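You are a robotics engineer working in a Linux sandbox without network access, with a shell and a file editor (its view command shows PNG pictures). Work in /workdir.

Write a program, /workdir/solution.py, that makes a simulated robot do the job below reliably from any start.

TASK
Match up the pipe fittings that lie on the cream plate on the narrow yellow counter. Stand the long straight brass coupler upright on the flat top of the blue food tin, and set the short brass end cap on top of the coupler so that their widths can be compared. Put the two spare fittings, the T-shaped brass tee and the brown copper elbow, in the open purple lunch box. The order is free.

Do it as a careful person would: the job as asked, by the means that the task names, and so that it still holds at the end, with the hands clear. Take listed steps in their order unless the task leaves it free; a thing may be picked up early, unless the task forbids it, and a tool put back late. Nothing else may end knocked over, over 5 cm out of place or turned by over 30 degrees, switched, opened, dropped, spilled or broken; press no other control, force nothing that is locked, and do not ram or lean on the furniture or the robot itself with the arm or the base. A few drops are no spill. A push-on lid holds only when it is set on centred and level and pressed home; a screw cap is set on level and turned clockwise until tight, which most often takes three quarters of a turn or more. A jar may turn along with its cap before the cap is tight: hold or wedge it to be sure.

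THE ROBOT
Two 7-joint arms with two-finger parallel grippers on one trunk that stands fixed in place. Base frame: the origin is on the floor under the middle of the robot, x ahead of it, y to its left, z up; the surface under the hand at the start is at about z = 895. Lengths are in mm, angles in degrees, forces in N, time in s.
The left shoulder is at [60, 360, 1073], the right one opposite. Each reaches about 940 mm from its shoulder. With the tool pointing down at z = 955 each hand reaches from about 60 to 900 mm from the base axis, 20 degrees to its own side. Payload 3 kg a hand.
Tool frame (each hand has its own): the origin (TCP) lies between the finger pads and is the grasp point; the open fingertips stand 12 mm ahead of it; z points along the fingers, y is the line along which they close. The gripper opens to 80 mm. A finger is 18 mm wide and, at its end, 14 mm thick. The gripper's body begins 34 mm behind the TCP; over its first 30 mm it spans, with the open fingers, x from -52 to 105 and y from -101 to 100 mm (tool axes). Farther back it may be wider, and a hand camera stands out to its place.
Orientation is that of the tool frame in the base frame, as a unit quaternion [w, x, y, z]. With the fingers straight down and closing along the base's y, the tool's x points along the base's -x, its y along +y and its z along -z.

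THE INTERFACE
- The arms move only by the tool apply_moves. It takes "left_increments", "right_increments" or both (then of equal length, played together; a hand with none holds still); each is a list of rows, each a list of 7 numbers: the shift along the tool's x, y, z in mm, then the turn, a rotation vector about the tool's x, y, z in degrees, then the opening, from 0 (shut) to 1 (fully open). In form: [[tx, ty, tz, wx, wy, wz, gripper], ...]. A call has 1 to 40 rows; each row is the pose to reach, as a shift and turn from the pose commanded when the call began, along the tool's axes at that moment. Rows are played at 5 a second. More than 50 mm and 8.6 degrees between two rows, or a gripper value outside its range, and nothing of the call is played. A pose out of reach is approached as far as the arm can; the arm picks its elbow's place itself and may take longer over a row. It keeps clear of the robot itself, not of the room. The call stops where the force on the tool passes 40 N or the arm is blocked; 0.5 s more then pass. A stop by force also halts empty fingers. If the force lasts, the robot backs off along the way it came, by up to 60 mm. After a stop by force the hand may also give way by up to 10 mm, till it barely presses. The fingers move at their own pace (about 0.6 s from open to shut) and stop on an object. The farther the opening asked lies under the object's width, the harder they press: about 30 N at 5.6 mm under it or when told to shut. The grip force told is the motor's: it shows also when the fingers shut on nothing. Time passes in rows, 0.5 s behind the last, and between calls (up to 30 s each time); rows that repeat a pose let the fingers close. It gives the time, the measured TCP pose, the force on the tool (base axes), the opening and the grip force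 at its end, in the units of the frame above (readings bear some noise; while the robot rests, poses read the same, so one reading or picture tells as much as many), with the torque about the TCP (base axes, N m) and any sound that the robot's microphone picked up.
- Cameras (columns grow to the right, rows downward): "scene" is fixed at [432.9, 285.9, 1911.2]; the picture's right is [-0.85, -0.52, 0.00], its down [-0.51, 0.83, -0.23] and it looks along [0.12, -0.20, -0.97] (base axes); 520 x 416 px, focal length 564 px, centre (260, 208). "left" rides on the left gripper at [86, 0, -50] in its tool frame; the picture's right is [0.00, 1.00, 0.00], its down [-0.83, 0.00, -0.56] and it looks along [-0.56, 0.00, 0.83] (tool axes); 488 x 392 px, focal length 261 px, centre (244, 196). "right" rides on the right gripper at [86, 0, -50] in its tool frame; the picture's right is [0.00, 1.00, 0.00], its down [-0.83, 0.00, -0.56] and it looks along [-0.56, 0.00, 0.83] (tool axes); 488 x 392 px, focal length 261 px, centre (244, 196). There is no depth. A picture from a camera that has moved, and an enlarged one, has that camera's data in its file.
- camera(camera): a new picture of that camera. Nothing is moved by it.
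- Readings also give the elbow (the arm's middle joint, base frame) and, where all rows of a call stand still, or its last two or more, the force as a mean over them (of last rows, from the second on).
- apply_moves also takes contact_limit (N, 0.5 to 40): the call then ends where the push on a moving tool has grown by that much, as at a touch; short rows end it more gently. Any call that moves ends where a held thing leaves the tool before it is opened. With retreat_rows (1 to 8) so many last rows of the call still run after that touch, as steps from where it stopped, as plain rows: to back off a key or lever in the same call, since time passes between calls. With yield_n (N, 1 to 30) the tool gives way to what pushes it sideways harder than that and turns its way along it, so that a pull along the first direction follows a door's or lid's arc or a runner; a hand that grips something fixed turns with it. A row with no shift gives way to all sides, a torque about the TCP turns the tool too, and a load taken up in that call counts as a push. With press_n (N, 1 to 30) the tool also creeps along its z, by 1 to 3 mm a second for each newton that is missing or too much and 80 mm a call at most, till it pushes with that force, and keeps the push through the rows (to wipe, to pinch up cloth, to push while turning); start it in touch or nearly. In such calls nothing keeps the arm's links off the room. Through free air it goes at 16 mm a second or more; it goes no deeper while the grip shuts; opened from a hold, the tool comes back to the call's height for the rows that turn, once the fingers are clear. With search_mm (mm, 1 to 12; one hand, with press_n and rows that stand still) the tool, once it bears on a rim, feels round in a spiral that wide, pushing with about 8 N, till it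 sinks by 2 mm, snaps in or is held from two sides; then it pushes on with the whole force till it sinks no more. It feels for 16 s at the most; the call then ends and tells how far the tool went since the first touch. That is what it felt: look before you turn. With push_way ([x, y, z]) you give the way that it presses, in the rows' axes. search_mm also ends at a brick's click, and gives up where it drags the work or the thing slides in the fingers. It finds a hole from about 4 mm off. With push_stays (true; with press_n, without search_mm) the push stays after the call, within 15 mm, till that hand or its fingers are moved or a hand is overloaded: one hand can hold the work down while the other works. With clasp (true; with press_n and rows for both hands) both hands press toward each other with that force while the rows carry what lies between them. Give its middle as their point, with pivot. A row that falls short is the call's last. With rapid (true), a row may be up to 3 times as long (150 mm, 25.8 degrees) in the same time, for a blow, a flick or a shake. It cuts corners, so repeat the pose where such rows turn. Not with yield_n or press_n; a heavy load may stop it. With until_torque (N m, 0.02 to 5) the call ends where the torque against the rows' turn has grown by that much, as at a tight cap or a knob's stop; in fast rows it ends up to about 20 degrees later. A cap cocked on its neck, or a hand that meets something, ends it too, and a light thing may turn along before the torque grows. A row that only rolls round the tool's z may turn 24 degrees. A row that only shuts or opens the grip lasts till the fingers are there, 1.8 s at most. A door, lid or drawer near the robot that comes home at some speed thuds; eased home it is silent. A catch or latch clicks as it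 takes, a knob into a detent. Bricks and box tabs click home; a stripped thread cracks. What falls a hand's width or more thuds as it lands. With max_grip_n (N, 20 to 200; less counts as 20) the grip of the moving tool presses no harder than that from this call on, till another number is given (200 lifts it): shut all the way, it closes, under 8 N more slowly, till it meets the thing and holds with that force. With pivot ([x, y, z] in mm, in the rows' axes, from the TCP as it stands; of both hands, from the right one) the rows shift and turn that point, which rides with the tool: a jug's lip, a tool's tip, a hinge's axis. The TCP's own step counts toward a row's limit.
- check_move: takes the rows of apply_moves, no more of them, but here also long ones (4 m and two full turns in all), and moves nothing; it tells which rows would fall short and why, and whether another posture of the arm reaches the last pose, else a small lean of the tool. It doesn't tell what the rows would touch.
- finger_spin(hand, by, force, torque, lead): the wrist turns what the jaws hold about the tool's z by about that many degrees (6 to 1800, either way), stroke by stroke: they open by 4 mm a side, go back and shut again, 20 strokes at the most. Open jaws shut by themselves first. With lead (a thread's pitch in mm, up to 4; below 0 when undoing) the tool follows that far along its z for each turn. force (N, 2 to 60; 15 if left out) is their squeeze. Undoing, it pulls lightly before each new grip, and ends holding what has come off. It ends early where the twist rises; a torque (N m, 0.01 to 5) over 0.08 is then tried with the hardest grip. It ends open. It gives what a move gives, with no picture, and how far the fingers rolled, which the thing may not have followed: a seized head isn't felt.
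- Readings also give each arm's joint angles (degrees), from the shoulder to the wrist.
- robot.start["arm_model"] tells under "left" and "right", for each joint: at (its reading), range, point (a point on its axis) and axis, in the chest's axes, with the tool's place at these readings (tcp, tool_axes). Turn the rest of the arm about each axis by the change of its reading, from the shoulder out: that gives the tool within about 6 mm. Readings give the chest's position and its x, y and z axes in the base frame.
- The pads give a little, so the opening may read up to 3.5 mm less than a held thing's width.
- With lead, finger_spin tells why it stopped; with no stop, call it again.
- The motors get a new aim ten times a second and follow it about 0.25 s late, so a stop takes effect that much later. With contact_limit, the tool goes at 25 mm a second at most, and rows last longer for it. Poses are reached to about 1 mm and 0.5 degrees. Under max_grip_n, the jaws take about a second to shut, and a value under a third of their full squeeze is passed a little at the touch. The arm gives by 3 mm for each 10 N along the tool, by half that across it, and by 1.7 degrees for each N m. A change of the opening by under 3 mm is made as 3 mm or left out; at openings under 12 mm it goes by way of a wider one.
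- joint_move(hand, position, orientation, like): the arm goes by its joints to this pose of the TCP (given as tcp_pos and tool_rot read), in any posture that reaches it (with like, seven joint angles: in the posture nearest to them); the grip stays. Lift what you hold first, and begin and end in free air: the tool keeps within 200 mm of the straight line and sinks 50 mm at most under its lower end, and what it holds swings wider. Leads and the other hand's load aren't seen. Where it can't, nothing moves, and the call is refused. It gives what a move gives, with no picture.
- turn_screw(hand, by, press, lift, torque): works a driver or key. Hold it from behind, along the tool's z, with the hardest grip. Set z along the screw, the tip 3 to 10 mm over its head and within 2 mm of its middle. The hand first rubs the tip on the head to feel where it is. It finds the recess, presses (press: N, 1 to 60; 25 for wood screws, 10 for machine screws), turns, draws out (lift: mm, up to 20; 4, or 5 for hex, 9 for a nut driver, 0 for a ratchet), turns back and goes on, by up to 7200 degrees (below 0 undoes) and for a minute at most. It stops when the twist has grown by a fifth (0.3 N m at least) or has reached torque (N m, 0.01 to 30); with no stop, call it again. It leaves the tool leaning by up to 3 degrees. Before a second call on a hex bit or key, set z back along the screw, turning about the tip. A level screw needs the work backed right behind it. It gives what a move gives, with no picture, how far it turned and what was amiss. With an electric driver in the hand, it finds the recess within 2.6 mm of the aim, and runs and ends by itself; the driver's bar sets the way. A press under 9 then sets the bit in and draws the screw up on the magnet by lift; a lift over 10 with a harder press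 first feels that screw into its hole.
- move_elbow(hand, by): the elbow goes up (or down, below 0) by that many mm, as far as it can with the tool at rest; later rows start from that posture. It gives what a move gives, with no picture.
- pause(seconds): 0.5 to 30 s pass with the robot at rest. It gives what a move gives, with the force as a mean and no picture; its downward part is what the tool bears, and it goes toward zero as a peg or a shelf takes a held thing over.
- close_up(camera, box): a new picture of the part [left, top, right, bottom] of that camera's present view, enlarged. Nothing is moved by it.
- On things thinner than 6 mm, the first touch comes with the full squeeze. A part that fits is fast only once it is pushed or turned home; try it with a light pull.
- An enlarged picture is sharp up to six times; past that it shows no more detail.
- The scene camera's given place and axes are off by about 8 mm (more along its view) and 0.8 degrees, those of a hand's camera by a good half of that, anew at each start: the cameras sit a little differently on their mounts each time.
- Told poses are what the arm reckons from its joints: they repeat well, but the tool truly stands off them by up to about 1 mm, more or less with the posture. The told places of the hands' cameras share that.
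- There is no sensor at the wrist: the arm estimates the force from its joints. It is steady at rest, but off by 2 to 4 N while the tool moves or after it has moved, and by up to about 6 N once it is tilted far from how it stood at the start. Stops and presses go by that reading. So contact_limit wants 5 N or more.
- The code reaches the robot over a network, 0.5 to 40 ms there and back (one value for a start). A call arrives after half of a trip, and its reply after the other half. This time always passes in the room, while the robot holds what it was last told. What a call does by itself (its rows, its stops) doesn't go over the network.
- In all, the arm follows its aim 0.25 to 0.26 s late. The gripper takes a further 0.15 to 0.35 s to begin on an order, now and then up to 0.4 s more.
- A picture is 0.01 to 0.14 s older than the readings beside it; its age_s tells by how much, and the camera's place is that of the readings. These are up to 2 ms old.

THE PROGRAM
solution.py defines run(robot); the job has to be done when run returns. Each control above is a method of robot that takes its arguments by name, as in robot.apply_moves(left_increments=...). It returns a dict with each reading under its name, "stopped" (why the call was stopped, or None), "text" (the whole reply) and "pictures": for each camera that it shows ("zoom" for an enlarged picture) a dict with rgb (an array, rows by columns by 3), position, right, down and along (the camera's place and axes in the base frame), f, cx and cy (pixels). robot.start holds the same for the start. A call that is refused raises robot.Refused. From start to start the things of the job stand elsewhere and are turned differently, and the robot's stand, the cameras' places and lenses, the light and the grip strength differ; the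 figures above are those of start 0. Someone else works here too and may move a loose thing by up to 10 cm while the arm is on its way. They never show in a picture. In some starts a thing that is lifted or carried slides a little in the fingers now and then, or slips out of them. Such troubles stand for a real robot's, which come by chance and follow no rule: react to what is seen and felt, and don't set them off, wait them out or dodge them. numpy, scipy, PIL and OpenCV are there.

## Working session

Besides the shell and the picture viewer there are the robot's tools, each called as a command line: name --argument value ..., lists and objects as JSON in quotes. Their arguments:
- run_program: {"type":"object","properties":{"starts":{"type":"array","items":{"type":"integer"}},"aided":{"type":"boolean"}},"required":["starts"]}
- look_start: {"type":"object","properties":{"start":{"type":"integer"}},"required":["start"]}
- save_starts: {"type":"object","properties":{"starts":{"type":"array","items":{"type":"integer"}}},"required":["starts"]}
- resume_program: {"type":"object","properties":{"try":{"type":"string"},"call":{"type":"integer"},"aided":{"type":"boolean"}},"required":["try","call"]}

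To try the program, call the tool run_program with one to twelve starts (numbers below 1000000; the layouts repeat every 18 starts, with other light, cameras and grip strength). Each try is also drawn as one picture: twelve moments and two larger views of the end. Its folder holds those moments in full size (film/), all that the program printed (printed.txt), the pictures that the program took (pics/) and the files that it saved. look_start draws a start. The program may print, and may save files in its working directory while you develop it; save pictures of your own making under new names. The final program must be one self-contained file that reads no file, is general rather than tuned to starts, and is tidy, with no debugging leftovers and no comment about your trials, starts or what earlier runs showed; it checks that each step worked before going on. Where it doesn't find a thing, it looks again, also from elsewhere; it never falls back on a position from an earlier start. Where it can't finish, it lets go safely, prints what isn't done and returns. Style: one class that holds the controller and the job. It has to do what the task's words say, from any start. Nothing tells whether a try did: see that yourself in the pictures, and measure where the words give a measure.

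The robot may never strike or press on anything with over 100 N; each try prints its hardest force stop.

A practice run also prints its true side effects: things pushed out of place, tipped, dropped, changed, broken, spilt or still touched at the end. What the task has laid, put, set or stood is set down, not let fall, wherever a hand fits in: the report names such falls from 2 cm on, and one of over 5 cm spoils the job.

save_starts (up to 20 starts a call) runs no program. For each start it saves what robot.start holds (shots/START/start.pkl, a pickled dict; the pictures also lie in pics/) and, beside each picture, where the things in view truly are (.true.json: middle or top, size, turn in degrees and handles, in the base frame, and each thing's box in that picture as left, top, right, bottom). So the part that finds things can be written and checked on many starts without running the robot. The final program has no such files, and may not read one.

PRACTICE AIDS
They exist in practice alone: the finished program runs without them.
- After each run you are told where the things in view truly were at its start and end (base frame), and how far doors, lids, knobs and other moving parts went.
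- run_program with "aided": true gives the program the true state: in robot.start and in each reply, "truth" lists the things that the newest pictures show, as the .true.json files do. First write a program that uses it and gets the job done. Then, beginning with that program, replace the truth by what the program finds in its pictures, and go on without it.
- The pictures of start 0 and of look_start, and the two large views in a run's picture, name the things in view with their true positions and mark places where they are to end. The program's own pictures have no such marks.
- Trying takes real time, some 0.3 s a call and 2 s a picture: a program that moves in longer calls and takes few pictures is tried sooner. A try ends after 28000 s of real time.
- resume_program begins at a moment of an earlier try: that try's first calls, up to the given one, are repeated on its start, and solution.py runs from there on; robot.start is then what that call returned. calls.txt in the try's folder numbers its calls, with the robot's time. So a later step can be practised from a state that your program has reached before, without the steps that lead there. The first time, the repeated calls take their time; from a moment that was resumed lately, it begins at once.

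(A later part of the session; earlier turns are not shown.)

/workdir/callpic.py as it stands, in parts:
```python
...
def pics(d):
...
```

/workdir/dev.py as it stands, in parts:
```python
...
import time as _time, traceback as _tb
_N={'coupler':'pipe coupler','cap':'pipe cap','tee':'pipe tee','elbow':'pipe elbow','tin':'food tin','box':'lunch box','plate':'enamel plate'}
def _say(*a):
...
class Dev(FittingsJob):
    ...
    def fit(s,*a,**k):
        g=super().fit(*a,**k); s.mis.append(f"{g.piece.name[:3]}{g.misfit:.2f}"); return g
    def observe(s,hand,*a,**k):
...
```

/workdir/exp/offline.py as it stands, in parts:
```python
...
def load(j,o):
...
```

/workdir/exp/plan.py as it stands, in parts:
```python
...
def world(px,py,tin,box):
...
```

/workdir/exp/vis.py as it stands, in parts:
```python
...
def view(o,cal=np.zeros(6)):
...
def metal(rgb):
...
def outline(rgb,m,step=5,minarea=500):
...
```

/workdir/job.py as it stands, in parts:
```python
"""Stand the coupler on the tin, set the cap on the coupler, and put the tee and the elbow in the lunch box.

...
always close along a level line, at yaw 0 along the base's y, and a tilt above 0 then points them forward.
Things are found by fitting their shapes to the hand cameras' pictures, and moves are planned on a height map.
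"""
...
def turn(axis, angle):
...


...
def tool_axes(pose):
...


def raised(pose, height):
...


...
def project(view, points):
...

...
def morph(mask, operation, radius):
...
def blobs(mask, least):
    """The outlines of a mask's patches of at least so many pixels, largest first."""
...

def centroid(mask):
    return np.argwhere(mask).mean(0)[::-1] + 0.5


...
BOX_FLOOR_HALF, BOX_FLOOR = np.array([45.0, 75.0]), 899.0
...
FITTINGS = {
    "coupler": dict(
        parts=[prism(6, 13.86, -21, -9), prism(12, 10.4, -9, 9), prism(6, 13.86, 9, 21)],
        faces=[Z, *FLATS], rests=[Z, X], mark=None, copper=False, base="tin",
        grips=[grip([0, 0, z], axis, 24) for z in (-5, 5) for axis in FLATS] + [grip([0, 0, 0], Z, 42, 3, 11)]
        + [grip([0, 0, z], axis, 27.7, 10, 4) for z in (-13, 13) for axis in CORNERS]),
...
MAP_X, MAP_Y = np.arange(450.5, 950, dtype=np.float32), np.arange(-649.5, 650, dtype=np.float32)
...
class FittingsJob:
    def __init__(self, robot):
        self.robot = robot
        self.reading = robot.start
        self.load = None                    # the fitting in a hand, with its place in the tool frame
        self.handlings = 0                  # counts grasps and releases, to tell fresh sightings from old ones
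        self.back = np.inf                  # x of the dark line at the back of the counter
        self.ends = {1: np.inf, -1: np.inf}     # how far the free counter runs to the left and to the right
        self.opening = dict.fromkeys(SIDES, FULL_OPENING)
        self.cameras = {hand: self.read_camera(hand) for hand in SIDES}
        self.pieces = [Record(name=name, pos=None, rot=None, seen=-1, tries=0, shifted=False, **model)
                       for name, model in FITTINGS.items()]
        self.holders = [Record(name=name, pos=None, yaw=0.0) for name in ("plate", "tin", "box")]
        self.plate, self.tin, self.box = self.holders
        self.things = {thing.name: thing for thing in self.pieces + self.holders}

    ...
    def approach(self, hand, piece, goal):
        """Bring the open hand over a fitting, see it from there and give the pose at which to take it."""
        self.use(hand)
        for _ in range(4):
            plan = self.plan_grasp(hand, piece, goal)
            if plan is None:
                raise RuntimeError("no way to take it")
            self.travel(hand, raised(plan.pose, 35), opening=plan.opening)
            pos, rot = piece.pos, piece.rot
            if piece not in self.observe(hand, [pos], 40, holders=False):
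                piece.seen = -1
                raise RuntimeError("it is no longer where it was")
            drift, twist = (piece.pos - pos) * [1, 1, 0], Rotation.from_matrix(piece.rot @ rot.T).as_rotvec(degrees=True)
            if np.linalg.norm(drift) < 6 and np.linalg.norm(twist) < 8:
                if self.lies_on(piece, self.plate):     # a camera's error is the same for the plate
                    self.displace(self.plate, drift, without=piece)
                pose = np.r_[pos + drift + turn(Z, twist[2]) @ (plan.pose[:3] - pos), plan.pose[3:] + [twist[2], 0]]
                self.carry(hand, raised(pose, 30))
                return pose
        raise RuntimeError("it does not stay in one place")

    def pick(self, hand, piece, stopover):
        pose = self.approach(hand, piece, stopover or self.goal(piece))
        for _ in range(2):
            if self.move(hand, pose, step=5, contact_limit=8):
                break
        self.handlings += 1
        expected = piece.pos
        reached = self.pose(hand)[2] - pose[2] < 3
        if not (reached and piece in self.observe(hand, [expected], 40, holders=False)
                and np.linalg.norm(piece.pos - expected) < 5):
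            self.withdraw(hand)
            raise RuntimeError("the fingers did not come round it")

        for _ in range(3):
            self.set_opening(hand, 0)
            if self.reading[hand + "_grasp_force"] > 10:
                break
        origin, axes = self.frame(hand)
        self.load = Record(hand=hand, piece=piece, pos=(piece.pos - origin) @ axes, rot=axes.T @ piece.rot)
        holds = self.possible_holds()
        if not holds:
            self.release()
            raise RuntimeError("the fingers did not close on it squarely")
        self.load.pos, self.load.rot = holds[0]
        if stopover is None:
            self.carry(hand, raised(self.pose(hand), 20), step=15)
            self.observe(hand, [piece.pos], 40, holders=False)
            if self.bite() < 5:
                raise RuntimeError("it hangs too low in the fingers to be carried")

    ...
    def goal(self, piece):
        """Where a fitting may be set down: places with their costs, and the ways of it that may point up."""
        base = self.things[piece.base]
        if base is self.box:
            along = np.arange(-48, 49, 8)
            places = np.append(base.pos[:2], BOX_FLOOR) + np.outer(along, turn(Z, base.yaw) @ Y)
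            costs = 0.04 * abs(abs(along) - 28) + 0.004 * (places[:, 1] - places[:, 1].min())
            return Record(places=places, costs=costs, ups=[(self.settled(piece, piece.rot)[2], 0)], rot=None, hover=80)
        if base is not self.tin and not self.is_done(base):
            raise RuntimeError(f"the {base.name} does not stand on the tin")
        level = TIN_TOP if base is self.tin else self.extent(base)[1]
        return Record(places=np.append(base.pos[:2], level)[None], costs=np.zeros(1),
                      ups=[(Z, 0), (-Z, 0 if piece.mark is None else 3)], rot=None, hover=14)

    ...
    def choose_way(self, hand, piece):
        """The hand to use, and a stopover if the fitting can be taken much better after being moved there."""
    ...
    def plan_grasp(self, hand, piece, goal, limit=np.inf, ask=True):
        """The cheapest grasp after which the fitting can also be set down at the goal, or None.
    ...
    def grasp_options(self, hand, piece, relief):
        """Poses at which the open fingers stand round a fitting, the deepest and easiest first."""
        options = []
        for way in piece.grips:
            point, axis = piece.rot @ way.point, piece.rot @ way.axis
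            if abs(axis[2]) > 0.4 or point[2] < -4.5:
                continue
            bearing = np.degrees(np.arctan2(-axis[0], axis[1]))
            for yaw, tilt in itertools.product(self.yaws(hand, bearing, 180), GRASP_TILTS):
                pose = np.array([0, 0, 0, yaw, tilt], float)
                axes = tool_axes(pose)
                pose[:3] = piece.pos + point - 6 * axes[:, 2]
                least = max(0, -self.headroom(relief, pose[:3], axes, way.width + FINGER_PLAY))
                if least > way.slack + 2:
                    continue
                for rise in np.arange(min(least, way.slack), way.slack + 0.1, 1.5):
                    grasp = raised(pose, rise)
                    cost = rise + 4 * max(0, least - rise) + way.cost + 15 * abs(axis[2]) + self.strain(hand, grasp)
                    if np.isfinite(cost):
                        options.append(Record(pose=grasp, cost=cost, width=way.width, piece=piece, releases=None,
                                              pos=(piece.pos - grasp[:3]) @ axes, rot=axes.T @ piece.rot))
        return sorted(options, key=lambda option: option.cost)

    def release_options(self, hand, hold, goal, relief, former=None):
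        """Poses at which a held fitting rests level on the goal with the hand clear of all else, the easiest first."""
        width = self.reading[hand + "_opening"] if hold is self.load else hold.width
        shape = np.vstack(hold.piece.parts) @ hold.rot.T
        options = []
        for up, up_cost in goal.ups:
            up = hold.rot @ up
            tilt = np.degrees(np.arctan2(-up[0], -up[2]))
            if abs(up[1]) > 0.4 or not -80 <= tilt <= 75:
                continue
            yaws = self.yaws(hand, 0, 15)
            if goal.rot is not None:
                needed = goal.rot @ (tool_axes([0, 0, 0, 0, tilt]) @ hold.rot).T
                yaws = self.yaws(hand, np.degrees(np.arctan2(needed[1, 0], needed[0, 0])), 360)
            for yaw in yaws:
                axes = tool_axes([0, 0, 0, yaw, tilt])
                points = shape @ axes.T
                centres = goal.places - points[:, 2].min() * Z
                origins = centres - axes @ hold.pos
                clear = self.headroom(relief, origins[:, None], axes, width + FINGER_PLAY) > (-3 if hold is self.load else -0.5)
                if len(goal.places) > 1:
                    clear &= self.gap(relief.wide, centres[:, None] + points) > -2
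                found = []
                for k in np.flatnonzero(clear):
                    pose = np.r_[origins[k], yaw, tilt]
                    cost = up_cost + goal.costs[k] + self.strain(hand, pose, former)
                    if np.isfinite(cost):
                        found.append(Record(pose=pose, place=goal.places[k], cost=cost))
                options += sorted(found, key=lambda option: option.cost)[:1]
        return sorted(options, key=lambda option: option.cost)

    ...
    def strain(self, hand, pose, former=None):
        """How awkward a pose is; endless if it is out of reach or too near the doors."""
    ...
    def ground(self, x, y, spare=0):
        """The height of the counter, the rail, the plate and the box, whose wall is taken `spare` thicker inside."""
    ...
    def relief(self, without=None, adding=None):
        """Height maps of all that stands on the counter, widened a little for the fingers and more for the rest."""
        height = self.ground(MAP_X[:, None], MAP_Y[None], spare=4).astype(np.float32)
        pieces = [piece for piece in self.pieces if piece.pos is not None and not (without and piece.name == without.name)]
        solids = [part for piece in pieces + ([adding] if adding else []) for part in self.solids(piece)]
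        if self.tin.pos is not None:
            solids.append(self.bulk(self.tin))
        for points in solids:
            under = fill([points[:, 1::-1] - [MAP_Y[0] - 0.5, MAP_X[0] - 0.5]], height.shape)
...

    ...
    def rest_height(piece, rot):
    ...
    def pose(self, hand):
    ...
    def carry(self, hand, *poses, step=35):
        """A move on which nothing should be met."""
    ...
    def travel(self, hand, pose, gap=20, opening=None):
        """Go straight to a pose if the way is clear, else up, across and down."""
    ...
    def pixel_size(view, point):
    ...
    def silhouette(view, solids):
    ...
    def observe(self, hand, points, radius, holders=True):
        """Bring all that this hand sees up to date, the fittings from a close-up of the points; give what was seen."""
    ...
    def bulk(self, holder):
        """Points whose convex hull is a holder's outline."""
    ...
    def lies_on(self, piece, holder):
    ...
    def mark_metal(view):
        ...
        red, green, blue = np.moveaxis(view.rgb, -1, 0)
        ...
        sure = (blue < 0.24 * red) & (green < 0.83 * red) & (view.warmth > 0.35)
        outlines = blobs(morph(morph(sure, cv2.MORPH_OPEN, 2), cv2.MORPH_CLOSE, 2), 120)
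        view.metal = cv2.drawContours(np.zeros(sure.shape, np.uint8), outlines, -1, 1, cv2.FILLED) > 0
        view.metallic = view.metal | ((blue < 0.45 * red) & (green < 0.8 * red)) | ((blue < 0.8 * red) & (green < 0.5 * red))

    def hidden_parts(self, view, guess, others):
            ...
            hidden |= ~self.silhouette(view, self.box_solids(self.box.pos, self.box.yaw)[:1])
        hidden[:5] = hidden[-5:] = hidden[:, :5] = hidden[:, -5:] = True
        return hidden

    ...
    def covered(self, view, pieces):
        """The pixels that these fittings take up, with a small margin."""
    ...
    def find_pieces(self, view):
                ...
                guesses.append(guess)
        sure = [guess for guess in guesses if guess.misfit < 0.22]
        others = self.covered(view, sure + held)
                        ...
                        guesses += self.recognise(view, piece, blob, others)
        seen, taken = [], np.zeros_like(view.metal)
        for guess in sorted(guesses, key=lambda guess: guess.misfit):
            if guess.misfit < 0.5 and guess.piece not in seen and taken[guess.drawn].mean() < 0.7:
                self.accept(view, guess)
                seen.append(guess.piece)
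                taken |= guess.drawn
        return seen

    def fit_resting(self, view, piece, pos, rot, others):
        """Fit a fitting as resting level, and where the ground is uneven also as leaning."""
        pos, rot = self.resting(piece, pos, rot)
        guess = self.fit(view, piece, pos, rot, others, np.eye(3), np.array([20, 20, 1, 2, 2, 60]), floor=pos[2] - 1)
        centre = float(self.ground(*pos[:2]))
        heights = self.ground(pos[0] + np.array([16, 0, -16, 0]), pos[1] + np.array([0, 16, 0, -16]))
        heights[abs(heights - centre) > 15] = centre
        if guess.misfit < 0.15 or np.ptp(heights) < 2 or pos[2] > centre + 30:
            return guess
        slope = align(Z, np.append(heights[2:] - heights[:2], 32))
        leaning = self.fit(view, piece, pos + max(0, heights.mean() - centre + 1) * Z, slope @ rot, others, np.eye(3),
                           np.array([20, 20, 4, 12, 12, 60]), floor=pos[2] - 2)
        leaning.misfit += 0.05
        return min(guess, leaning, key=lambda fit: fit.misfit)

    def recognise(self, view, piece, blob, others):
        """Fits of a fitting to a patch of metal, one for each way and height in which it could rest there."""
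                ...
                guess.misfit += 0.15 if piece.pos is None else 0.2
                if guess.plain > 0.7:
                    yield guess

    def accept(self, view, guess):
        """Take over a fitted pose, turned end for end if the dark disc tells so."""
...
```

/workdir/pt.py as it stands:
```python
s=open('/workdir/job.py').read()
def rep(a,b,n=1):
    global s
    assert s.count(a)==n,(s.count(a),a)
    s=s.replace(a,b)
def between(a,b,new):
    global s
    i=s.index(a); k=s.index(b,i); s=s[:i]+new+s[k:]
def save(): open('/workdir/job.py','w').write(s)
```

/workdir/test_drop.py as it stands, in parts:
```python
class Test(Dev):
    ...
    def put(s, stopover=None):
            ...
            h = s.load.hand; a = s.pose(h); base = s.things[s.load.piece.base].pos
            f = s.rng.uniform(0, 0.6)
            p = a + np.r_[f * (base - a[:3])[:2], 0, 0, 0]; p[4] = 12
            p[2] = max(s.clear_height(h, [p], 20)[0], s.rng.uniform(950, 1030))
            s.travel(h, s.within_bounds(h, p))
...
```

```bash
cd /workdir; cat > p1.py <<'E'
from pt import *
rep('''            along = np.arange(-48, 49, 8)
            places = np.append(base.pos[:2], BOX_FLOOR) + np.outer(along, turn(Z, base.yaw) @ Y)
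            costs = 0.04 * abs(abs(along) - 28) + 0.004 * (places[:, 1] - places[:, 1].min())
''','''            spots = np.array(list(itertools.product((-8, 0, 8), range(-48, 49, 6), [BOX_FLOOR])))
            places = spots @ turn(Z, base.yaw).T + base.pos * [1, 1, 0]
            costs = 0.06 * abs(abs(spots[:, :2]) - [0, 36]).sum(1) + 0.004 * (places[:, 1] - places[:, 1].min())
''')
rep("self.ground(MAP_X[:, None], MAP_Y[None], spare=4).astype","self.ground(MAP_X[:, None], MAP_Y[None], spare=2 if self.load else 5).astype")
save()
E
python3 p1.py; cat > exp/boxes.py <<'E'
from plan import *
import multiprocessing as mp
def case(k):
    rng=np.random.default_rng(k); px=rng.choice([624,674,724]); py=rng.choice([-50,0,50]); yaw=rng.uniform(0,180)
    ext=57.5*abs(np.cos(np.radians(yaw)))+87.5*abs(np.sin(np.radians(yaw)))
    j=world(px,py,(0,-250),(rng.uniform(-1,1)*(112-ext)*.9,rng.uniform(220,370),yaw)); j.ends={1:py+480,-1:530-py}
    j.things['coupler'].pos=j.tin.pos+[0,0,21]; j.things['cap'].pos=j.tin.pos+[0,0,50.2]
    out=[]; h='left'; true=j.box.pos.copy(); t0=time.time()
    for p in j.pieces[2:]:
        for n in range(3):
            try: hh,st=j.choose_way(h,p)
            except RuntimeError: return k,False,f'noway {p.name} yaw{yaw:.0f} {true}'
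            if not st: break
            p.rot=st.rot; p.pos=st.places[0]+j.rest_height(p,st.rot)*J.Z; p.shifted=True
        gr=j.plan_grasp(h,p,j.goal(p)); ax=J.tool_axes(gr.pose)
        j.reading=dict(j.reading); j.reading['left_opening']=gr.opening-11+.8
        j.load=J.Record(hand=h,piece=p,pos=(p.pos-gr.pose[:3])@ax,rot=ax.T@p.rot); p0,r0=j.load.pos,j.load.rot; fails=0
        for n in range(6):
            j.box.pos=true+[rng.normal(0,2),rng.normal(0,1.5),0]; j.box.yaw=yaw+rng.normal(0,1.5)
            j.load.pos=p0+rng.normal(0,.7,3)+[0,0,rng.choice([0,0,5])]; j.load.rot=J.turn(J.Y,rng.normal(0,5))@r0
            o=j.release_options(h,j.load,j.goal(p),j.relief(without=p))
            if o: r=o[0]; a2=J.tool_axes(r.pose); P=r.pose[:3]+a2@j.load.pos; R=a2@j.load.rot
            else: fails+=1
        if fails: return k,False,f'{p.name} fails {fails} yaw{yaw:.0f} {true} {out}'
        p.pos,p.rot=P,R; j.load=None; loc=(P-true)@J.turn(J.Z,yaw)
        out.append(f'{p.name[0]} w{gr.opening-11:.0f} at({loc[0]:.0f},{loc[1]:.0f}) rel{(r.pose[3]-yaw)%180:.0f}')
    return k,True,f'yaw{yaw:.0f} {out} {time.time()-t0:.0f}s'
if __name__=='__main__':
    cv2.setNumThreads(1)
    with mp.Pool(2) as P: R=P.map(case,range(int(sys.argv[1])))
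    print(sum(r[1] for r in R),'of',len(R))
    for r in R[:14]: print(r[2])
    for r in R:
        if not r[1]: print(r[0],r[2])
E
cd exp; time python3 boxes.py 80
```

```text
44 of 80
yaw49 ['t w40 at(3,-37) rel131', 'e w36 at(-1,33) rel131'] 4s
yaw171 ['t w40 at(-0,31) rel174', 'e w36 at(1,-37) rel84'] 5s
tee fails 1 yaw54 [728.2 183.8 899. ] []
tee fails 1 yaw43 [729.7 257.3 899. ] []
tee fails 2 yaw92 [743.3 282.1 899. ] []
elbow fails 1 yaw145 [724.4 312.9 899. ] ['t w40 at(5,38) rel50']
elbow fails 1 yaw62 [672.2 276.2 899. ] ['t w40 at(1,-33) rel118']
elbow fails 1 yaw161 [738.7 253.8 899. ] ['t w40 at(1,31) rel19']
tee fails 1 yaw178 [707.3 288.3 899. ] []
elbow fails 1 yaw52 [675.4 386.6 899. ] ['t w40 at(-2,-36) rel128']
yaw37 ['t w40 at(1,-36) rel128', 'e w36 at(-4,37) rel143'] 4s
yaw90 ['t w40 at(-1,28) rel45', 'e w36 at(2,-33) rel90'] 6s
yaw170 ['t w40 at(-2,36) rel55', 'e w36 at(-2,-31) rel10'] 4s
tee fails 1 yaw154 [736.3 309.2 899. ] []
2 tee fails 1 yaw54 [728.2 183.8 899. ] []
3 tee fails 1 yaw43 [729.7 257.3 899. ] []
4 tee fails 2 yaw92 [743.3 282.1 899. ] []
5 elbow fails 1 yaw145 [724.4 312.9 899. ] ['t w40 at(5,38) rel50']
6 elbow fails 1 yaw62 [672.2 276.2 899. ] ['t w40 at(1,-33) rel118']
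7 elbow fails 1 yaw161 [738.7 253.8 899. ] ['t w40 at(1,31) rel19']
8 tee fails 1 yaw178 [707.3 288.3 899. ] []
9 elbow fails 1 yaw52 [675.4 386.6 899. ] ['t w40 at(-2,-36) rel128']
13 tee fails 1 yaw154 [736.3 309.2 899. ] []
15 tee fails 1 yaw147 [719.5 276.7 899. ] []
19 elbow fails 1 yaw167 [659.4 229.  899. ] ['t w40 at(3,-31) rel13']
20 tee fails 1 yaw83 [711.6 248.4 899. ] []
22 tee fails 1 yaw36 [713.5 318.  899. ] []
26 tee fails 1 yaw42 [715.7 326.9 899. ] []
29 elbow fails 2 yaw91 [724.8 209.8 899. ] ['t w40 at(1,34) rel44']
31 tee fails 1 yaw12 [685.6 340.9 899. ] []
35 elbow fails 1 yaw83 [637.9 362.  899. ] ['t w40 at(3,34) rel112']
37 elbow fails 1 yaw119 [618.1 375.4 899. ] ['t w40 at(1,28) rel46']
38 tee fails 1 yaw45 [627.8 315.2 899. ] []
41 elbow fails 1 yaw138 [666.7 394.  899. ] ['t w40 at(1,-38) rel42']
43 tee fails 2 yaw8 [636.8 345.9 899. ] []
46 tee fails 1 yaw14 [659.6 363.3 899. ] []
49 tee fails 1 yaw107 [621.7 313.6 899. ] []
50 tee fails 1 yaw150 [725.6 416.  899. ] []
51 tee fails 1 yaw55 [670.8 303.4 899. ] []
54 tee fails 1 yaw93 [607.9 256.6 899. ] []
57 elbow fails 2 yaw84 [635.8 321.  899. ] ['t w40 at(-0,-34) rel111']
65 tee fails 1 yaw93 [619.2 204.3 899. ] []
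67 elbow fails 1 yaw23 [724.6 264.6 899. ] ['t w40 at(0,-32) rel157']
68 elbow fails 1 yaw153 [680.5 313.9 899. ] ['t w40 at(1,35) rel57']
71 tee fails 1 yaw95 [733.3 265.2 899. ] []
72 elbow fails 1 yaw1 [698.5 287.1 899. ] ['t w40 at(0,-29) rel164']
76 tee fails 2 yaw177 [690.6 378.1 899. ] []
77 elbow fails 1 yaw99 [616.4 320.2 899. ] ['t w40 at(-2,38) rel51']
78 tee fails 1 yaw165 [725.1 345.6 899. ] []
79 tee fails 1 yaw13 [651.7 275.4 899. ] []
real	2m39.322s
user	4m52.623s
sys	0m23.260s
```

```bash
cd /workdir/exp; sed -i 's/            else: fails+=1/            else:\n                fails+=1\n                if len(sys.argv)>2: print(p.name,j.load.pos,p0,Rot.from_matrix(j.load.rot@r0.T).as_rotvec(degrees=True),gr.pose)/' boxes.py; python3 - <<'E'
import sys; sys.argv=['x','1','v']
from boxes import *
for k in (2,3,4,5,6,8): print(case(k))
E
```

```text
tee [ 0.6 -0.8  5.7] [0. 0. 6.] [0. 9. 0.] [704.9 -64.5 917.    0.    6. ]
(2, False, 'tee fails 1 yaw54 [728.2 183.8 899. ] []')
tee [ 0.4 -0.4  5.9] [0. 0. 6.] [0.  9.7 0. ] [704.9 -64.5 917.    0.    6. ]
(3, False, 'tee fails 1 yaw43 [729.7 257.3 899. ] []')
tee [ 0.1 -1.1  6.2] [0. 0. 6.] [0.  7.9 0. ] [704.9  35.5 917.    0.    6. ]
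tee [-0.4 -0.2  5.9] [0. 0. 6.] [ 0.  10.3  0. ] [704.9  35.5 917.    0.    6. ]
(4, False, 'tee fails 2 yaw92 [743.3 282.1 899. ] []')
elbow [ 7.3 -0.7  5.1] [7. 0. 6.] [ 0. -6.  0.] [751.5  46.5 915.    0.    0. ]
(5, False, "elbow fails 1 yaw145 [724.4 312.9 899. ] ['t w40 at(5,38) rel50']")
elbow [7.6 0.7 5.8] [7. 0. 6.] [ 0.  -7.5  0. ] [701.5  -3.5 915.    0.    0. ]
(6, False, "elbow fails 1 yaw62 [672.2 276.2 899. ] ['t w40 at(1,-33) rel118']")
tee [-0.6 -1.6  5.9] [0. 0. 6.] [0.  7.3 0. ] [704.9 -64.5 917.    0.    6. ]
(8, False, 'tee fails 1 yaw178 [707.3 288.3 899. ] []')
```

```bash
cd /workdir; cat > p1.py <<'E'
from pt import *
rep('''        for up, up_cost in goal.ups:
            up = hold.rot @ up
            tilt = np.degrees(np.arctan2(-up[0], -up[2]))
''','''        leans = (0, -7, 7, -14, 14) if hold is self.load and len(goal.places) > 1 else (0,)
        for (up, up_cost), lean in itertools.product(goal.ups, leans):
            up = hold.rot @ up
            tilt = np.degrees(np.arctan2(-up[0], -up[2])) + lean
''')
rep("cost = up_cost + goal.costs[k] +","cost = up_cost + 0.3 * abs(lean) + goal.costs[k] +")
save()
E
python3 p1.py; cd exp; time python3 boxes.py 60
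```

```text
60 of 60
yaw49 ['t w40 at(3,-37) rel131', 'e w36 at(-1,33) rel131'] 6s
yaw171 ['t w40 at(-0,31) rel174', 'e w36 at(1,-37) rel84'] 7s
yaw54 ['t w40 at(-3,-36) rel126', 'e w36 at(2,37) rel141'] 6s
yaw43 ['t w40 at(-2,-37) rel137', 'e w36 at(2,39) rel137'] 5s
yaw92 ['t w40 at(-0,37) rel88', 'e w31 at(-3,-12) rel88'] 9s
yaw145 ['t w40 at(5,38) rel50', 'e w36 at(0,-30) rel35'] 5s
yaw62 ['t w40 at(1,-33) rel118', 'e w36 at(-1,35) rel118'] 5s
yaw161 ['t w40 at(1,31) rel19', 'e w36 at(2,-31) rel19'] 5s
yaw178 ['t w40 at(3,32) rel2', 'e w36 at(1,-36) rel137'] 6s
yaw52 ['t w40 at(-2,-36) rel128', 'e w36 at(-0,37) rel128'] 5s
yaw37 ['t w40 at(1,-36) rel128', 'e w36 at(-4,37) rel143'] 5s
yaw90 ['t w40 at(-1,28) rel45', 'e w36 at(2,-33) rel90'] 8s
yaw170 ['t w40 at(-2,36) rel55', 'e w36 at(-2,-31) rel10'] 6s
yaw154 ['t w40 at(2,-36) rel41', 'e w36 at(-0,38) rel26'] 5s
real	3m16.835s
user	5m46.310s
sys	0m20.693s
```

```bash
cd /workdir; cat > p1.py <<'E'
from pt import *
rep('''def centroid(mask):''','''def filled(outlines, shape):
    return cv2.drawContours(np.zeros(shape[:2], np.uint8), outlines, -1, 1, cv2.FILLED) > 0


def centroid(mask):''')
rep('''        outlines = blobs(morph(morph(sure, cv2.MORPH_OPEN, 2), cv2.MORPH_CLOSE, 2), 120)
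        view.metal = cv2.drawContours(np.zeros(sure.shape, np.uint8), outlines, -1, 1, cv2.FILLED) > 0
''','''        view.metal = filled(blobs(morph(morph(sure, cv2.MORPH_OPEN, 2), cv2.MORPH_CLOSE, 2), 120), sure.shape)
        copper = morph(morph(view.metal & (green < 0.57 * red), cv2.MORPH_OPEN, 2), cv2.MORPH_CLOSE, 4)
        view.copper = filled(blobs(copper, 300), sure.shape)
''')
rep('''        hidden[:5] = hidden[-5:]''','''        for holder in self.holders:
            if holder.pos is not None and not self.lies_on(guess, holder):
                behind = (guess.pos - holder.pos)[:2] @ (view.origin - guess.pos)[:2] < 0
                if behind and guess.pos[2] < self.bulk(holder)[:, 2].max():
                    hidden |= morph(self.silhouette(view, [self.bulk(holder)]), cv2.MORPH_DILATE, 5)
        hidden[:5] = hidden[-5:]''')
between('''        sure = [guess for guess in guesses if guess.misfit < 0.22]''','''    def fit_resting''','''        seen, taken = [], np.zeros_like(view.metal)
        for rounds, limit in enumerate((0.22, 0.5, 0.5)):
            others, count = self.covered(view, seen + held), len(seen)
            for piece in resting if rounds else []:
                if piece not in seen:
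                    for patch in self.patches(view, piece, others):
                        guesses += self.recognise(view, piece, patch, others)
            for guess in sorted(guesses, key=lambda guess: guess.misfit):
                if guess.misfit < limit and guess.piece not in seen and taken[guess.drawn].mean() < 0.7:
                    self.accept(view, guess)
                    seen.append(guess.piece)
                    taken |= guess.drawn
            if rounds and len(seen) == count:
                break
        return seen

    @staticmethod
    def patches(view, piece, others):
        """Masks of the patches of a fitting's kind of metal that lie wholly in the picture and are not the others'."""
        mask = morph(view.metal & (view.copper == piece.copper) & ~others, cv2.MORPH_OPEN, 3)
        return [filled([outline], mask.shape) for outline in blobs(mask, 300)[:4]
                if outline.min() > 1 and (outline.max(0) < np.array(mask.shape[::-1]) - 2).all()]

''')
rep("if guess.plain > 0.7:\n                    yield","if guess.plain > 0.6:\n                    yield")
rep("seen=-1, tries=0, shifted=False, **model)","seen=-1, tries=0, shifted=False, balked=[], **model)")
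rep('''            self.travel(hand, raised(plan.pose, 35), opening=plan.opening)
''','''            piece.balked.append(plan.pose)
            self.travel(hand, raised(plan.pose, 35), opening=plan.opening)
''')
rep('''                self.carry(hand, raised(pose, 30))
                return pose
''','''                self.carry(hand, raised(pose, 30))
                return pose
            piece.balked.pop()
''')
rep('''        self.load.pos, self.load.rot = holds[0]
''','''        self.load.pos, self.load.rot = holds[0]
        piece.balked.clear()
''')
rep('''                for rise in np.arange(min(least''','''                balks = sum(np.linalg.norm(pose[:3] - old[:3]) < 20 and abs(yaw - old[3]) < 20 for old in piece.balked)
                for rise in np.arange(min(least''')
rep('''                    cost = rise + 4 * max(0, least - rise) + way.cost + 15 * abs(axis[2]) + self.strain(hand, grasp)
''','''                    cost = (rise + 4 * max(0, least - rise) + way.cost + 15 * abs(axis[2]) + 5 * balks
                            + self.strain(hand, grasp))
''')
save()
E
python3 p1.py; cat > replay.py <<'E'
import sys,pickle,glob,os,time,json
import numpy as np,cv2
sys.path.insert(0,'/workdir')
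import job as J, callpic
from PIL import Image
np.set_printoptions(suppress=True,precision=1,linewidth=200)
N={'coupler':'pipe coupler','cap':'pipe cap','tee':'pipe tee','elbow':'pipe elbow','tin':'food tin','box':'lunch box','plate':'enamel plate'}
def pic(path):
    d=json.load(open(path[:-4]+'.json')); d['rgb']=np.array(Image.open(path).convert('RGB')); return d
def records(d):
    R=[]
    with open(d+'/states.pkl','rb') as f:
        while True:
            try: R.append(pickle.load(f))
            except EOFError: break
    fs=callpic.pics(d)[1]
    for r in R: r['files']=fs[r['pic']:r['pic']+2]; r['run']=os.path.basename(d)
    return R
class Fake:
    def __init__(s,files): s.files=list(files)
    def camera(s,camera): return {'pictures':{camera:pic(s.files.pop(0))}}
    def close_up(s,camera,box): return {'pictures':{'zoom':pic(s.files.pop(0))}}
class Rep(J.FittingsJob):
    def fit(s,*a,**k):
        g=super().fit(*a,**k); s.mis.append(f"{g.piece.name[:3]}{g.misfit:.2f}"); s.guesses.append(g); return g
    def find_pieces(s,view):
        s.view=view; return super().find_pieces(view)
def replay(r):
    j=Rep.__new__(Rep); j.__dict__.update(pickle.loads(r['state'])); j.robot=Fake(r['files']); j.mis=[]; j.guesses=[]
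    for p in j.pieces:
        for k,v in J.FITTINGS[p.name].items(): setattr(p,k,v)
        p.__dict__.setdefault('balked',[])
    for k,v in getattr(J,'_DEFAULTS',{}).items(): j.__dict__.setdefault(k,v)
    j.seen=j.observe(r['hand'],*r['a'],**r['k']); return j
def judge(r):
    t0=time.time(); j=replay(r); out=[]; n=0
    for p in j.pieces:
        T=r['truth'].get(N[p.name])
        if T is None or (j.load and j.load.piece is p): continue
        c=np.array(T['centre'],float); px=J.project(j.view,c); m=16/j.pixel_size(j.view,c); H,W=j.view.metal.shape
        vis=m<px[0]<W-m and m<px[1]<H-m and j.view.metallic[int(px[1])-6:int(px[1])+7,int(px[0])-6:int(px[0])+7].any()
        n+=vis
        if p in j.seen:
            if np.abs(p.pos-c).max()>6: out.append(('WRONG',r['run'],r['call'],p.name,(p.pos-c).round(),T['tilt']))
        elif vis: out.append(('MISS',r['run'],r['call'],p.name,c,T['tilt'],[x for x in j.mis if x.startswith(p.name[:3])][:5]))
    return out,n,time.time()-t0
if __name__=='__main__':
    import multiprocessing as mp
    cv2.setNumThreads(1)
    R=[r for a in sys.argv[1:] for d in sorted(glob.glob(f'/workdir/runs/{a}')) for r in records(d)]
    with mp.Pool(2) as P: O=P.map(judge,R,4)
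    bad=[o for x in O for o in x[0]]; print(len(R),'views',sum(x[1] for x in O),'visible',sum(b[0]=='MISS' for b in bad),'missed',sum(b[0]=='WRONG' for b in bad),'wrong; time',round(np.mean([x[2] for x in O]),2),round(max(x[2] for x in O),1))
    G={}
    for b in bad: G.setdefault((b[0],b[1],b[3],tuple((b[4]/15).round())),[]).append(b)
    for k,v in G.items(): print(len(v),'x',*v[0],'@',*[b[2] for b in v[1:6]])
E
time python3 replay.py '012_start3[0-5]'
```

```text
255 views 280 visible 8 missed 0 wrong; time 0.14 1.2
1 x MISS 012_start30 80 tee [648. -28. 911.] 0 ['teeinf'] @
1 x MISS 012_start30 140 elbow [711. -30. 909.] 0 ['elbinf'] @
1 x MISS 012_start31 142 elbow [761. -31. 909.] 0 ['elbinf'] @
1 x MISS 012_start32 140 elbow [661. -80. 909.] 0 ['elbinf'] @
1 x MISS 012_start33 84 tee [698.  21. 911.] 0 ['teeinf'] @
1 x MISS 012_start33 144 elbow [761.  19. 909.] 0 ['elbinf'] @
1 x MISS 012_start34 140 elbow [761. -30. 909.] 0 ['elbinf'] @
1 x MISS 012_start35 141 elbow [711.  20. 909.] 0 ['elbinf'] @
real	0m18.512s
user	0m35.044s
sys	0m0.939s
```

```bash
cd /workdir; sed -i 's/f = s.rng.uniform(0, 0.6)/f = max(0, s.rng.uniform(-0.3, 0.9))/; s/s.rng.uniform(950, 1030))/s.rng.uniform(950, 1030), 0 if f < 0.5 else (1040 if name in ("coupler", "cap") else 990))/' test_drop.py; cat job.py dev.py test_drop.py > solution.py; python3 -c "import solution"
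```

```text
(no output)
```

run_program --starts '[2,6,8,15,3,11]' --aided true

```text
start 2: the program ran to its end; ended at 333 s after 383 calls; force stops 0; side effects: none; picture: runs/013_start2/film.png
truly, at the start (base frame, mm): pipe coupler middle [715.0, -10.0, 921.0], turned 0.0 degrees; food tin middle [635.0, -362.0, 945.0], turned -2.0 degrees; pipe cap middle [635.0, -10.0, 909.0], turned 2.0 degrees; pipe tee middle [648.0, -78.0, 911.0], turned 0.0 degrees; lunch box middle [689.0, 287.0, 919.0], turned -85.0 degrees; pipe elbow middle [711.0, -80.0, 909.0], turned 0.0 degrees; left hutch door middle [826.0, 97.0, 1199.0], slid to 0.0 (shut 0.0, open 500.0); right hutch door middle [815.0, -468.0, 1199.0], slid to 0.0 (shut 0.0, open 500.0); dish paste tub middle [755.0, 462.0, 968.0], turned -70.0 degrees; enamel plate middle [674.0, -50.0, 907.0], turned 0.0 degrees; shelf cloth middle [851.0, -174.0, 1506.0], its own corners [[786.0, -235.0, 1438.0], [957.0, -241.0, 1521.0], [964.0, -120.0, 1521.0], [790.0, -116.0, 1443.0]], 80% lying open; dish soap bottle middle [835.0, 488.0, 1026.0], turned 0.0 degrees; water carboy middle [674.0, -665.0, 1110.0], turned -75.0 degrees
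truly, at the end (base frame, mm): pipe coupler middle [636.0, -362.0, 1016.0], turned 90.0 degrees; food tin middle [635.0, -362.0, 945.0], turned -2.0 degrees; pipe cap middle [635.0, -360.0, 1046.0], turned -13.0 degrees; pipe tee middle [653.0, 285.0, 910.0], turned -30.0 degrees; lunch box middle [689.0, 287.0, 919.0], turned -85.0 degrees; pipe elbow middle [727.0, 291.0, 908.0], turned -90.0 degrees; right hutch door middle [815.0, -468.0, 1199.0], slid to 0.0 (shut 0.0, open 500.0); dish paste tub middle [755.0, 462.0, 968.0], turned -70.0 degrees; left hutch door middle [826.0, 97.0, 1199.0], slid to 0.0 (shut 0.0, open 500.0); water carboy middle [674.0, -665.0, 1110.0], turned -75.0 degrees; enamel plate middle [674.0, -50.0, 907.0], turned 0.0 degrees; dish soap bottle middle [835.0, 488.0, 1026.0], turned 0.0 degrees
truly, parts that move: left hutch door slides from 0 (shut) to 500 (open) mm: 0 at the start, 0 to 0 on the way, 0 at the end; right hutch door slides from 0 (shut) to 500 (open) mm: 0 at the start, 0 to 0 on the way, 0 at the end; counter drawer slides from 0 (shut) to 312 (open) mm: 45 at the start, 45 to 45 on the way, 45 at the end
coupler: it slipped out of the fingers
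cap: it slipped out of the fingers
cap: it is no longer where it was
tee: it slipped out of the fingers
elbow: it slipped out of the fingers
Done: the coupler stands on the tin with the cap on it; the tee and the elbow are in the box.
calls 383 time 332.8

start 6: the program ran to its end; ended at 332 s after 397 calls; force stops 0; side effects: none; picture: runs/013_start6/film.png
truly, at the start (base frame, mm): pipe coupler middle [665.0, 90.0, 921.0], turned 0.0 degrees; food tin middle [693.0, -203.0, 945.0], turned 87.0 degrees; pipe cap middle [585.0, 90.0, 909.0], turned 2.0 degrees; pipe tee middle [598.0, 22.0, 911.0], turned 0.0 degrees; lunch box middle [633.0, 386.0, 919.0], turned -178.0 degrees; pipe elbow middle [661.0, 20.0, 909.0], turned 0.0 degrees; right hutch door middle [765.0, -368.0, 1199.0], slid to 0.0 (shut 0.0, open 500.0); left hutch door middle [776.0, 197.0, 1199.0], slid to 0.0 (shut 0.0, open 500.0); shelf cloth middle [801.0, -74.0, 1506.0], its own corners [[736.0, -135.0, 1438.0], [907.0, -141.0, 1521.0], [914.0, -20.0, 1521.0], [740.0, -16.0, 1443.0]], 80% lying open; water carboy middle [624.0, -565.0, 1110.0], turned -75.0 degrees; enamel plate middle [624.0, 50.0, 907.0], turned 0.0 degrees
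truly, at the end (base frame, mm): pipe coupler middle [693.0, -204.0, 1016.0], turned -151.0 degrees; food tin middle [693.0, -203.0, 945.0], turned 87.0 degrees; pipe cap middle [693.0, -204.0, 1046.0], turned 30.0 degrees; pipe tee middle [635.0, 354.0, 910.0], turned -120.0 degrees; lunch box middle [633.0, 386.0, 919.0], turned -179.0 degrees; pipe elbow middle [631.0, 418.0, 908.0], turned -135.0 degrees; right hutch door middle [765.0, -368.0, 1199.0], slid to 0.0 (shut 0.0, open 500.0); left hutch door middle [776.0, 197.0, 1199.0], slid to 0.0 (shut 0.0, open 500.0); water carboy middle [624.0, -565.0, 1110.0], turned -75.0 degrees; dish paste tub middle [705.0, 562.0, 968.0], turned -70.0 degrees; enamel plate middle [624.0, 50.0, 907.0], turned 0.0 degrees
truly, parts that move: right hutch door slides from 0 (shut) to 500 (open) mm: 0 at the start, 0 to 0 on the way, 0 at the end; left hutch door slides from 0 (shut) to 500 (open) mm: 0 at the start, 0 to 0 on the way, 0 at the end; counter drawer slides from 0 (shut) to 312 (open) mm: 45 at the start, 45 to 45 on the way, 45 at the end
coupler: it slipped out of the fingers
coupler: no way to set it down
cap: no way to set it down
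cap: it slipped out of the fingers
tee: it slipped out of the fingers
elbow: it slipped out of the fingers
Done: the coupler stands on the tin with the cap on it; the tee and the elbow are in the box.
calls 397 time 331.8

start 8: the program ran to its end; ended at 375 s after 413 calls; force stops 0; side effects: elbow was dropped, not set down; pipe tee was let fall 3 cm into its place; pipe elbow was let fall 10 cm into its place; picture: runs/013_start8/film.png
truly, at the start (base frame, mm): pipe coupler middle [665.0, 40.0, 921.0], turned 0.0 degrees; food tin middle [633.0, -226.0, 945.0], turned 179.0 degrees; pipe cap middle [585.0, 40.0, 909.0], turned 2.0 degrees; pipe tee middle [598.0, -28.0, 911.0], turned 0.0 degrees; lunch box middle [604.0, 245.0, 919.0], turned 154.0 degrees; pipe elbow middle [661.0, -30.0, 909.0], turned 0.0 degrees; right hutch door middle [765.0, -418.0, 1199.0], slid to 0.0 (shut 0.0, open 500.0); left hutch door middle [776.0, 147.0, 1199.0], slid to 0.0 (shut 0.0, open 500.0); enamel plate middle [624.0, 0.0, 907.0], turned 0.0 degrees; water carboy middle [624.0, -615.0, 1110.0], turned -75.0 degrees; dish paste tub middle [705.0, 512.0, 968.0], turned -70.0 degrees; dish soap bottle middle [785.0, 538.0, 1026.0], turned 0.0 degrees
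truly, at the end (base frame, mm): pipe coupler middle [633.0, -226.0, 1016.0], turned -122.0 degrees; food tin middle [633.0, -226.0, 945.0], turned 179.0 degrees; pipe cap middle [633.0, -225.0, 1046.0], turned -150.0 degrees; pipe tee middle [561.0, 150.0, 916.0], turned 162.0 degrees; lunch box middle [603.0, 253.0, 919.0], turned 155.0 degrees; pipe elbow middle [653.0, 143.0, 904.0], turned 8.0 degrees; right hutch door middle [765.0, -418.0, 1199.0], slid to 0.0 (shut 0.0, open 500.0); left hutch door middle [776.0, 147.0, 1199.0], slid to 0.0 (shut 0.0, open 500.0); water carboy middle [624.0, -615.0, 1110.0], turned -75.0 degrees; dish paste tub middle [705.0, 512.0, 968.0], turned -70.0 degrees; dish soap bottle middle [785.0, 538.0, 1026.0], turned 0.0 degrees
truly, parts that move: right hutch door slides from 0 (shut) to 500 (open) mm: 0 at the start, 0 to 0 on the way, 0 at the end; left hutch door slides from 0 (shut) to 500 (open) mm: 0 at the start, 0 to 0 on the way, 0 at the end; counter drawer slides from 0 (shut) to 312 (open) mm: 45 at the start, 45 to 45 on the way, 45 at the end
coupler: it slipped out of the fingers
cap: it slipped out of the fingers
tee: it slipped out of the fingers
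tee: the tee is not to be found
elbow: it slipped out of the fingers
elbow: it lies where the hands cannot take it
tee: the tee is not to be found
elbow: it lies where the hands cannot take it
Not done: the tee is not in the box.
Not done: the elbow is not in the box.
calls 413 time 375.3

start 15: the program ran to its end; ended at 263 s after 310 calls; force stops 0; side effects: tee was dropped, not set down; pipe tee was let fall 10 cm into its place; picture: runs/013_start15/film.png
truly, at the start (base frame, mm): pipe coupler middle [765.0, 90.0, 921.0], turned 0.0 degrees; food tin middle [735.0, -171.0, 945.0], turned 4.0 degrees; pipe cap middle [685.0, 90.0, 909.0], turned 2.0 degrees; pipe tee middle [698.0, 22.0, 911.0], turned 0.0 degrees; lunch box middle [716.0, 288.0, 919.0], turned 56.0 degrees; pipe elbow middle [761.0, 20.0, 909.0], turned 0.0 degrees; right hutch door middle [865.0, -368.0, 1199.0], slid to 0.0 (shut 0.0, open 500.0); water carboy middle [724.0, -565.0, 1110.0], turned -75.0 degrees; left hutch door middle [876.0, 197.0, 1199.0], slid to 0.0 (shut 0.0, open 500.0); enamel plate middle [724.0, 50.0, 907.0], turned 0.0 degrees
truly, at the end (base frame, mm): pipe coupler middle [733.0, -164.0, 1016.0], turned 113.0 degrees; food tin middle [735.0, -171.0, 945.0], turned 4.0 degrees; pipe cap middle [732.0, -165.0, 1046.0], turned 30.0 degrees; pipe tee middle [775.0, 266.0, 910.0], turned -97.0 degrees; lunch box middle [725.0, 279.0, 919.0], turned 55.0 degrees; pipe elbow middle [697.0, 299.0, 908.0], turned 15.0 degrees; water carboy middle [724.0, -565.0, 1110.0], turned -75.0 degrees; right hutch door middle [865.0, -368.0, 1199.0], slid to 0.0 (shut 0.0, open 500.0); left hutch door middle [876.0, 197.0, 1199.0],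 slid to 0.0 (shut 0.0, open 500.0)
truly, parts that move: right hutch door slides from 0 (shut) to 500 (open) mm: 0 at the start, 0 to 0 on the way, 0 at the end; left hutch door slides from 0 (shut) to 500 (open) mm: 0 at the start, 0 to 0 on the way, 0 at the end; counter drawer slides from 0 (shut) to 312 (open) mm: 45 at the start, 45 to 45 on the way, 45 at the end
coupler: it slipped out of the fingers
cap: it slipped out of the fingers
tee: it slipped out of the fingers
elbow: it slipped out of the fingers
Done: the coupler stands on the tin with the cap on it; the tee and the elbow are in the box.
calls 310 time 262.9

start 3: the program ran to its end; ended at 257 s after 317 calls; force stops 0; side effects: none; picture: runs/013_start3/film.png
truly, at the start (base frame, mm): pipe coupler middle [765.0, -10.0, 921.0], turned 0.0 degrees; food tin middle [739.0, -266.0, 945.0], turned 13.0 degrees; pipe cap middle [685.0, -10.0, 909.0], turned 2.0 degrees; pipe tee middle [698.0, -78.0, 911.0], turned 0.0 degrees; lunch box middle [690.0, 222.0, 919.0], turned -17.0 degrees; pipe elbow middle [761.0, -80.0, 909.0], turned 0.0 degrees; right hutch door middle [865.0, -468.0, 1199.0], slid to 0.0 (shut 0.0, open 500.0); left hutch door middle [876.0, 97.0, 1199.0], slid to 0.0 (shut 0.0, open 500.0); enamel plate middle [724.0, -50.0, 907.0], turned 0.0 degrees; shelf cloth middle [901.0, -174.0, 1506.0], its own corners [[836.0, -235.0, 1438.0], [1007.0, -241.0, 1521.0], [1014.0, -120.0, 1521.0], [840.0, -116.0, 1443.0]], 80% lying open; water carboy middle [724.0, -665.0, 1110.0], turned -75.0 degrees
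truly, at the end (base frame, mm): pipe coupler middle [740.0, -266.0, 1016.0], turned 30.0 degrees; food tin middle [739.0, -266.0, 945.0], turned 13.0 degrees; pipe cap middle [739.0, -266.0, 1046.0], turned -90.0 degrees; pipe tee middle [682.0, 193.0, 910.0], turned 105.0 degrees; lunch box middle [690.0, 222.0, 919.0], turned -17.0 degrees; pipe elbow middle [697.0, 249.0, 908.0], turned 15.0 degrees; right hutch door middle [865.0, -468.0, 1199.0], slid to 0.0 (shut 0.0, open 500.0); dish paste tub middle [805.0, 462.0, 968.0], turned -70.0 degrees; left hutch door middle [876.0, 97.0, 1199.0], slid to 0.0 (shut 0.0, open 500.0)
truly, parts that move: right hutch door slides from 0 (shut) to 500 (open) mm: 0 at the start, 0 to 0 on the way, 0 at the end; left hutch door slides from 0 (shut) to 500 (open) mm: 0 at the start, 0 to 0 on the way, 0 at the end; counter drawer slides from 0 (shut) to 312 (open) mm: 45 at the start, 45 to 45 on the way, 45 at the end
coupler: it slipped out of the fingers
cap: it slipped out of the fingers
tee: it slipped out of the fingers
elbow: it slipped out of the fingers
Done: the coupler stands on the tin with the cap on it; the tee and the elbow are in the box.
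calls 317 time 257.1

start 11: the program ran to its end; ended at 312 s after 367 calls; force stops 0; side effects: none; picture: runs/013_start11/film.png
truly, at the start (base frame, mm): pipe coupler middle [715.0, 40.0, 921.0], turned 0.0 degrees; food tin middle [690.0, -324.0, 945.0], turned 145.0 degrees; pipe cap middle [635.0, 40.0, 909.0], turned 2.0 degrees; pipe tee middle [648.0, -28.0, 911.0], turned 0.0 degrees; lunch box middle [649.0, 218.0, 920.0], turned -77.0 degrees; pipe elbow middle [711.0, -30.0, 909.0], turned 0.0 degrees; left hutch door middle [826.0, 147.0, 1199.0], slid to 0.0 (shut 0.0, open 500.0); right hutch door middle [815.0, -418.0, 1199.0], slid to 0.0 (shut 0.0, open 500.0); enamel plate middle [674.0, 0.0, 907.0], turned 0.0 degrees; water carboy middle [674.0, -615.0, 1110.0], turned -75.0 degrees; shelf cloth middle [851.0, -124.0, 1506.0], its own corners [[786.0, -185.0, 1438.0], [957.0, -191.0, 1521.0], [964.0, -70.0, 1521.0], [790.0, -66.0, 1443.0]], 80% lying open
truly, at the end (base frame, mm): pipe coupler middle [690.0, -317.0, 1016.0], turned 46.0 degrees; food tin middle [690.0, -324.0, 945.0], turned 145.0 degrees; pipe cap middle [690.0, -318.0, 1046.0], turned 30.0 degrees; pipe tee middle [613.0, 209.0, 911.0], turned -15.0 degrees; lunch box middle [649.0, 218.0, 920.0], turned -77.0 degrees; pipe elbow middle [677.0, 225.0, 908.0], turned -29.0 degrees; right hutch door middle [815.0, -418.0, 1199.0], slid to 0.0 (shut 0.0, open 500.0); left hutch door middle [826.0, 147.0, 1199.0], slid to 0.0 (shut 0.0, open 500.0); water carboy middle [674.0, -615.0, 1110.0], turned -75.0 degrees; dish paste tub middle [755.0, 512.0, 968.0], turned -70.0 degrees
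truly, parts that move: left hutch door slides from 0 (shut) to 500 (open) mm: 0 at the start, 0 to 0 on the way, 0 at the end; right hutch door slides from 0 (shut) to 500 (open) mm: 0 at the start, 0 to 0 on the way, 0 at the end; counter drawer slides from 0 (shut) to 312 (open) mm: 45 at the start, 45 to 45 on the way, 45 at the end
coupler: it slipped out of the fingers
coupler: no way to set it down
cap: it slipped out of the fingers
tee: it slipped out of the fingers
elbow: it slipped out of the fingers
Done: the coupler stands on the tin with the cap on it; the tee and the elbow are in the box.
calls 367 time 311.6
```

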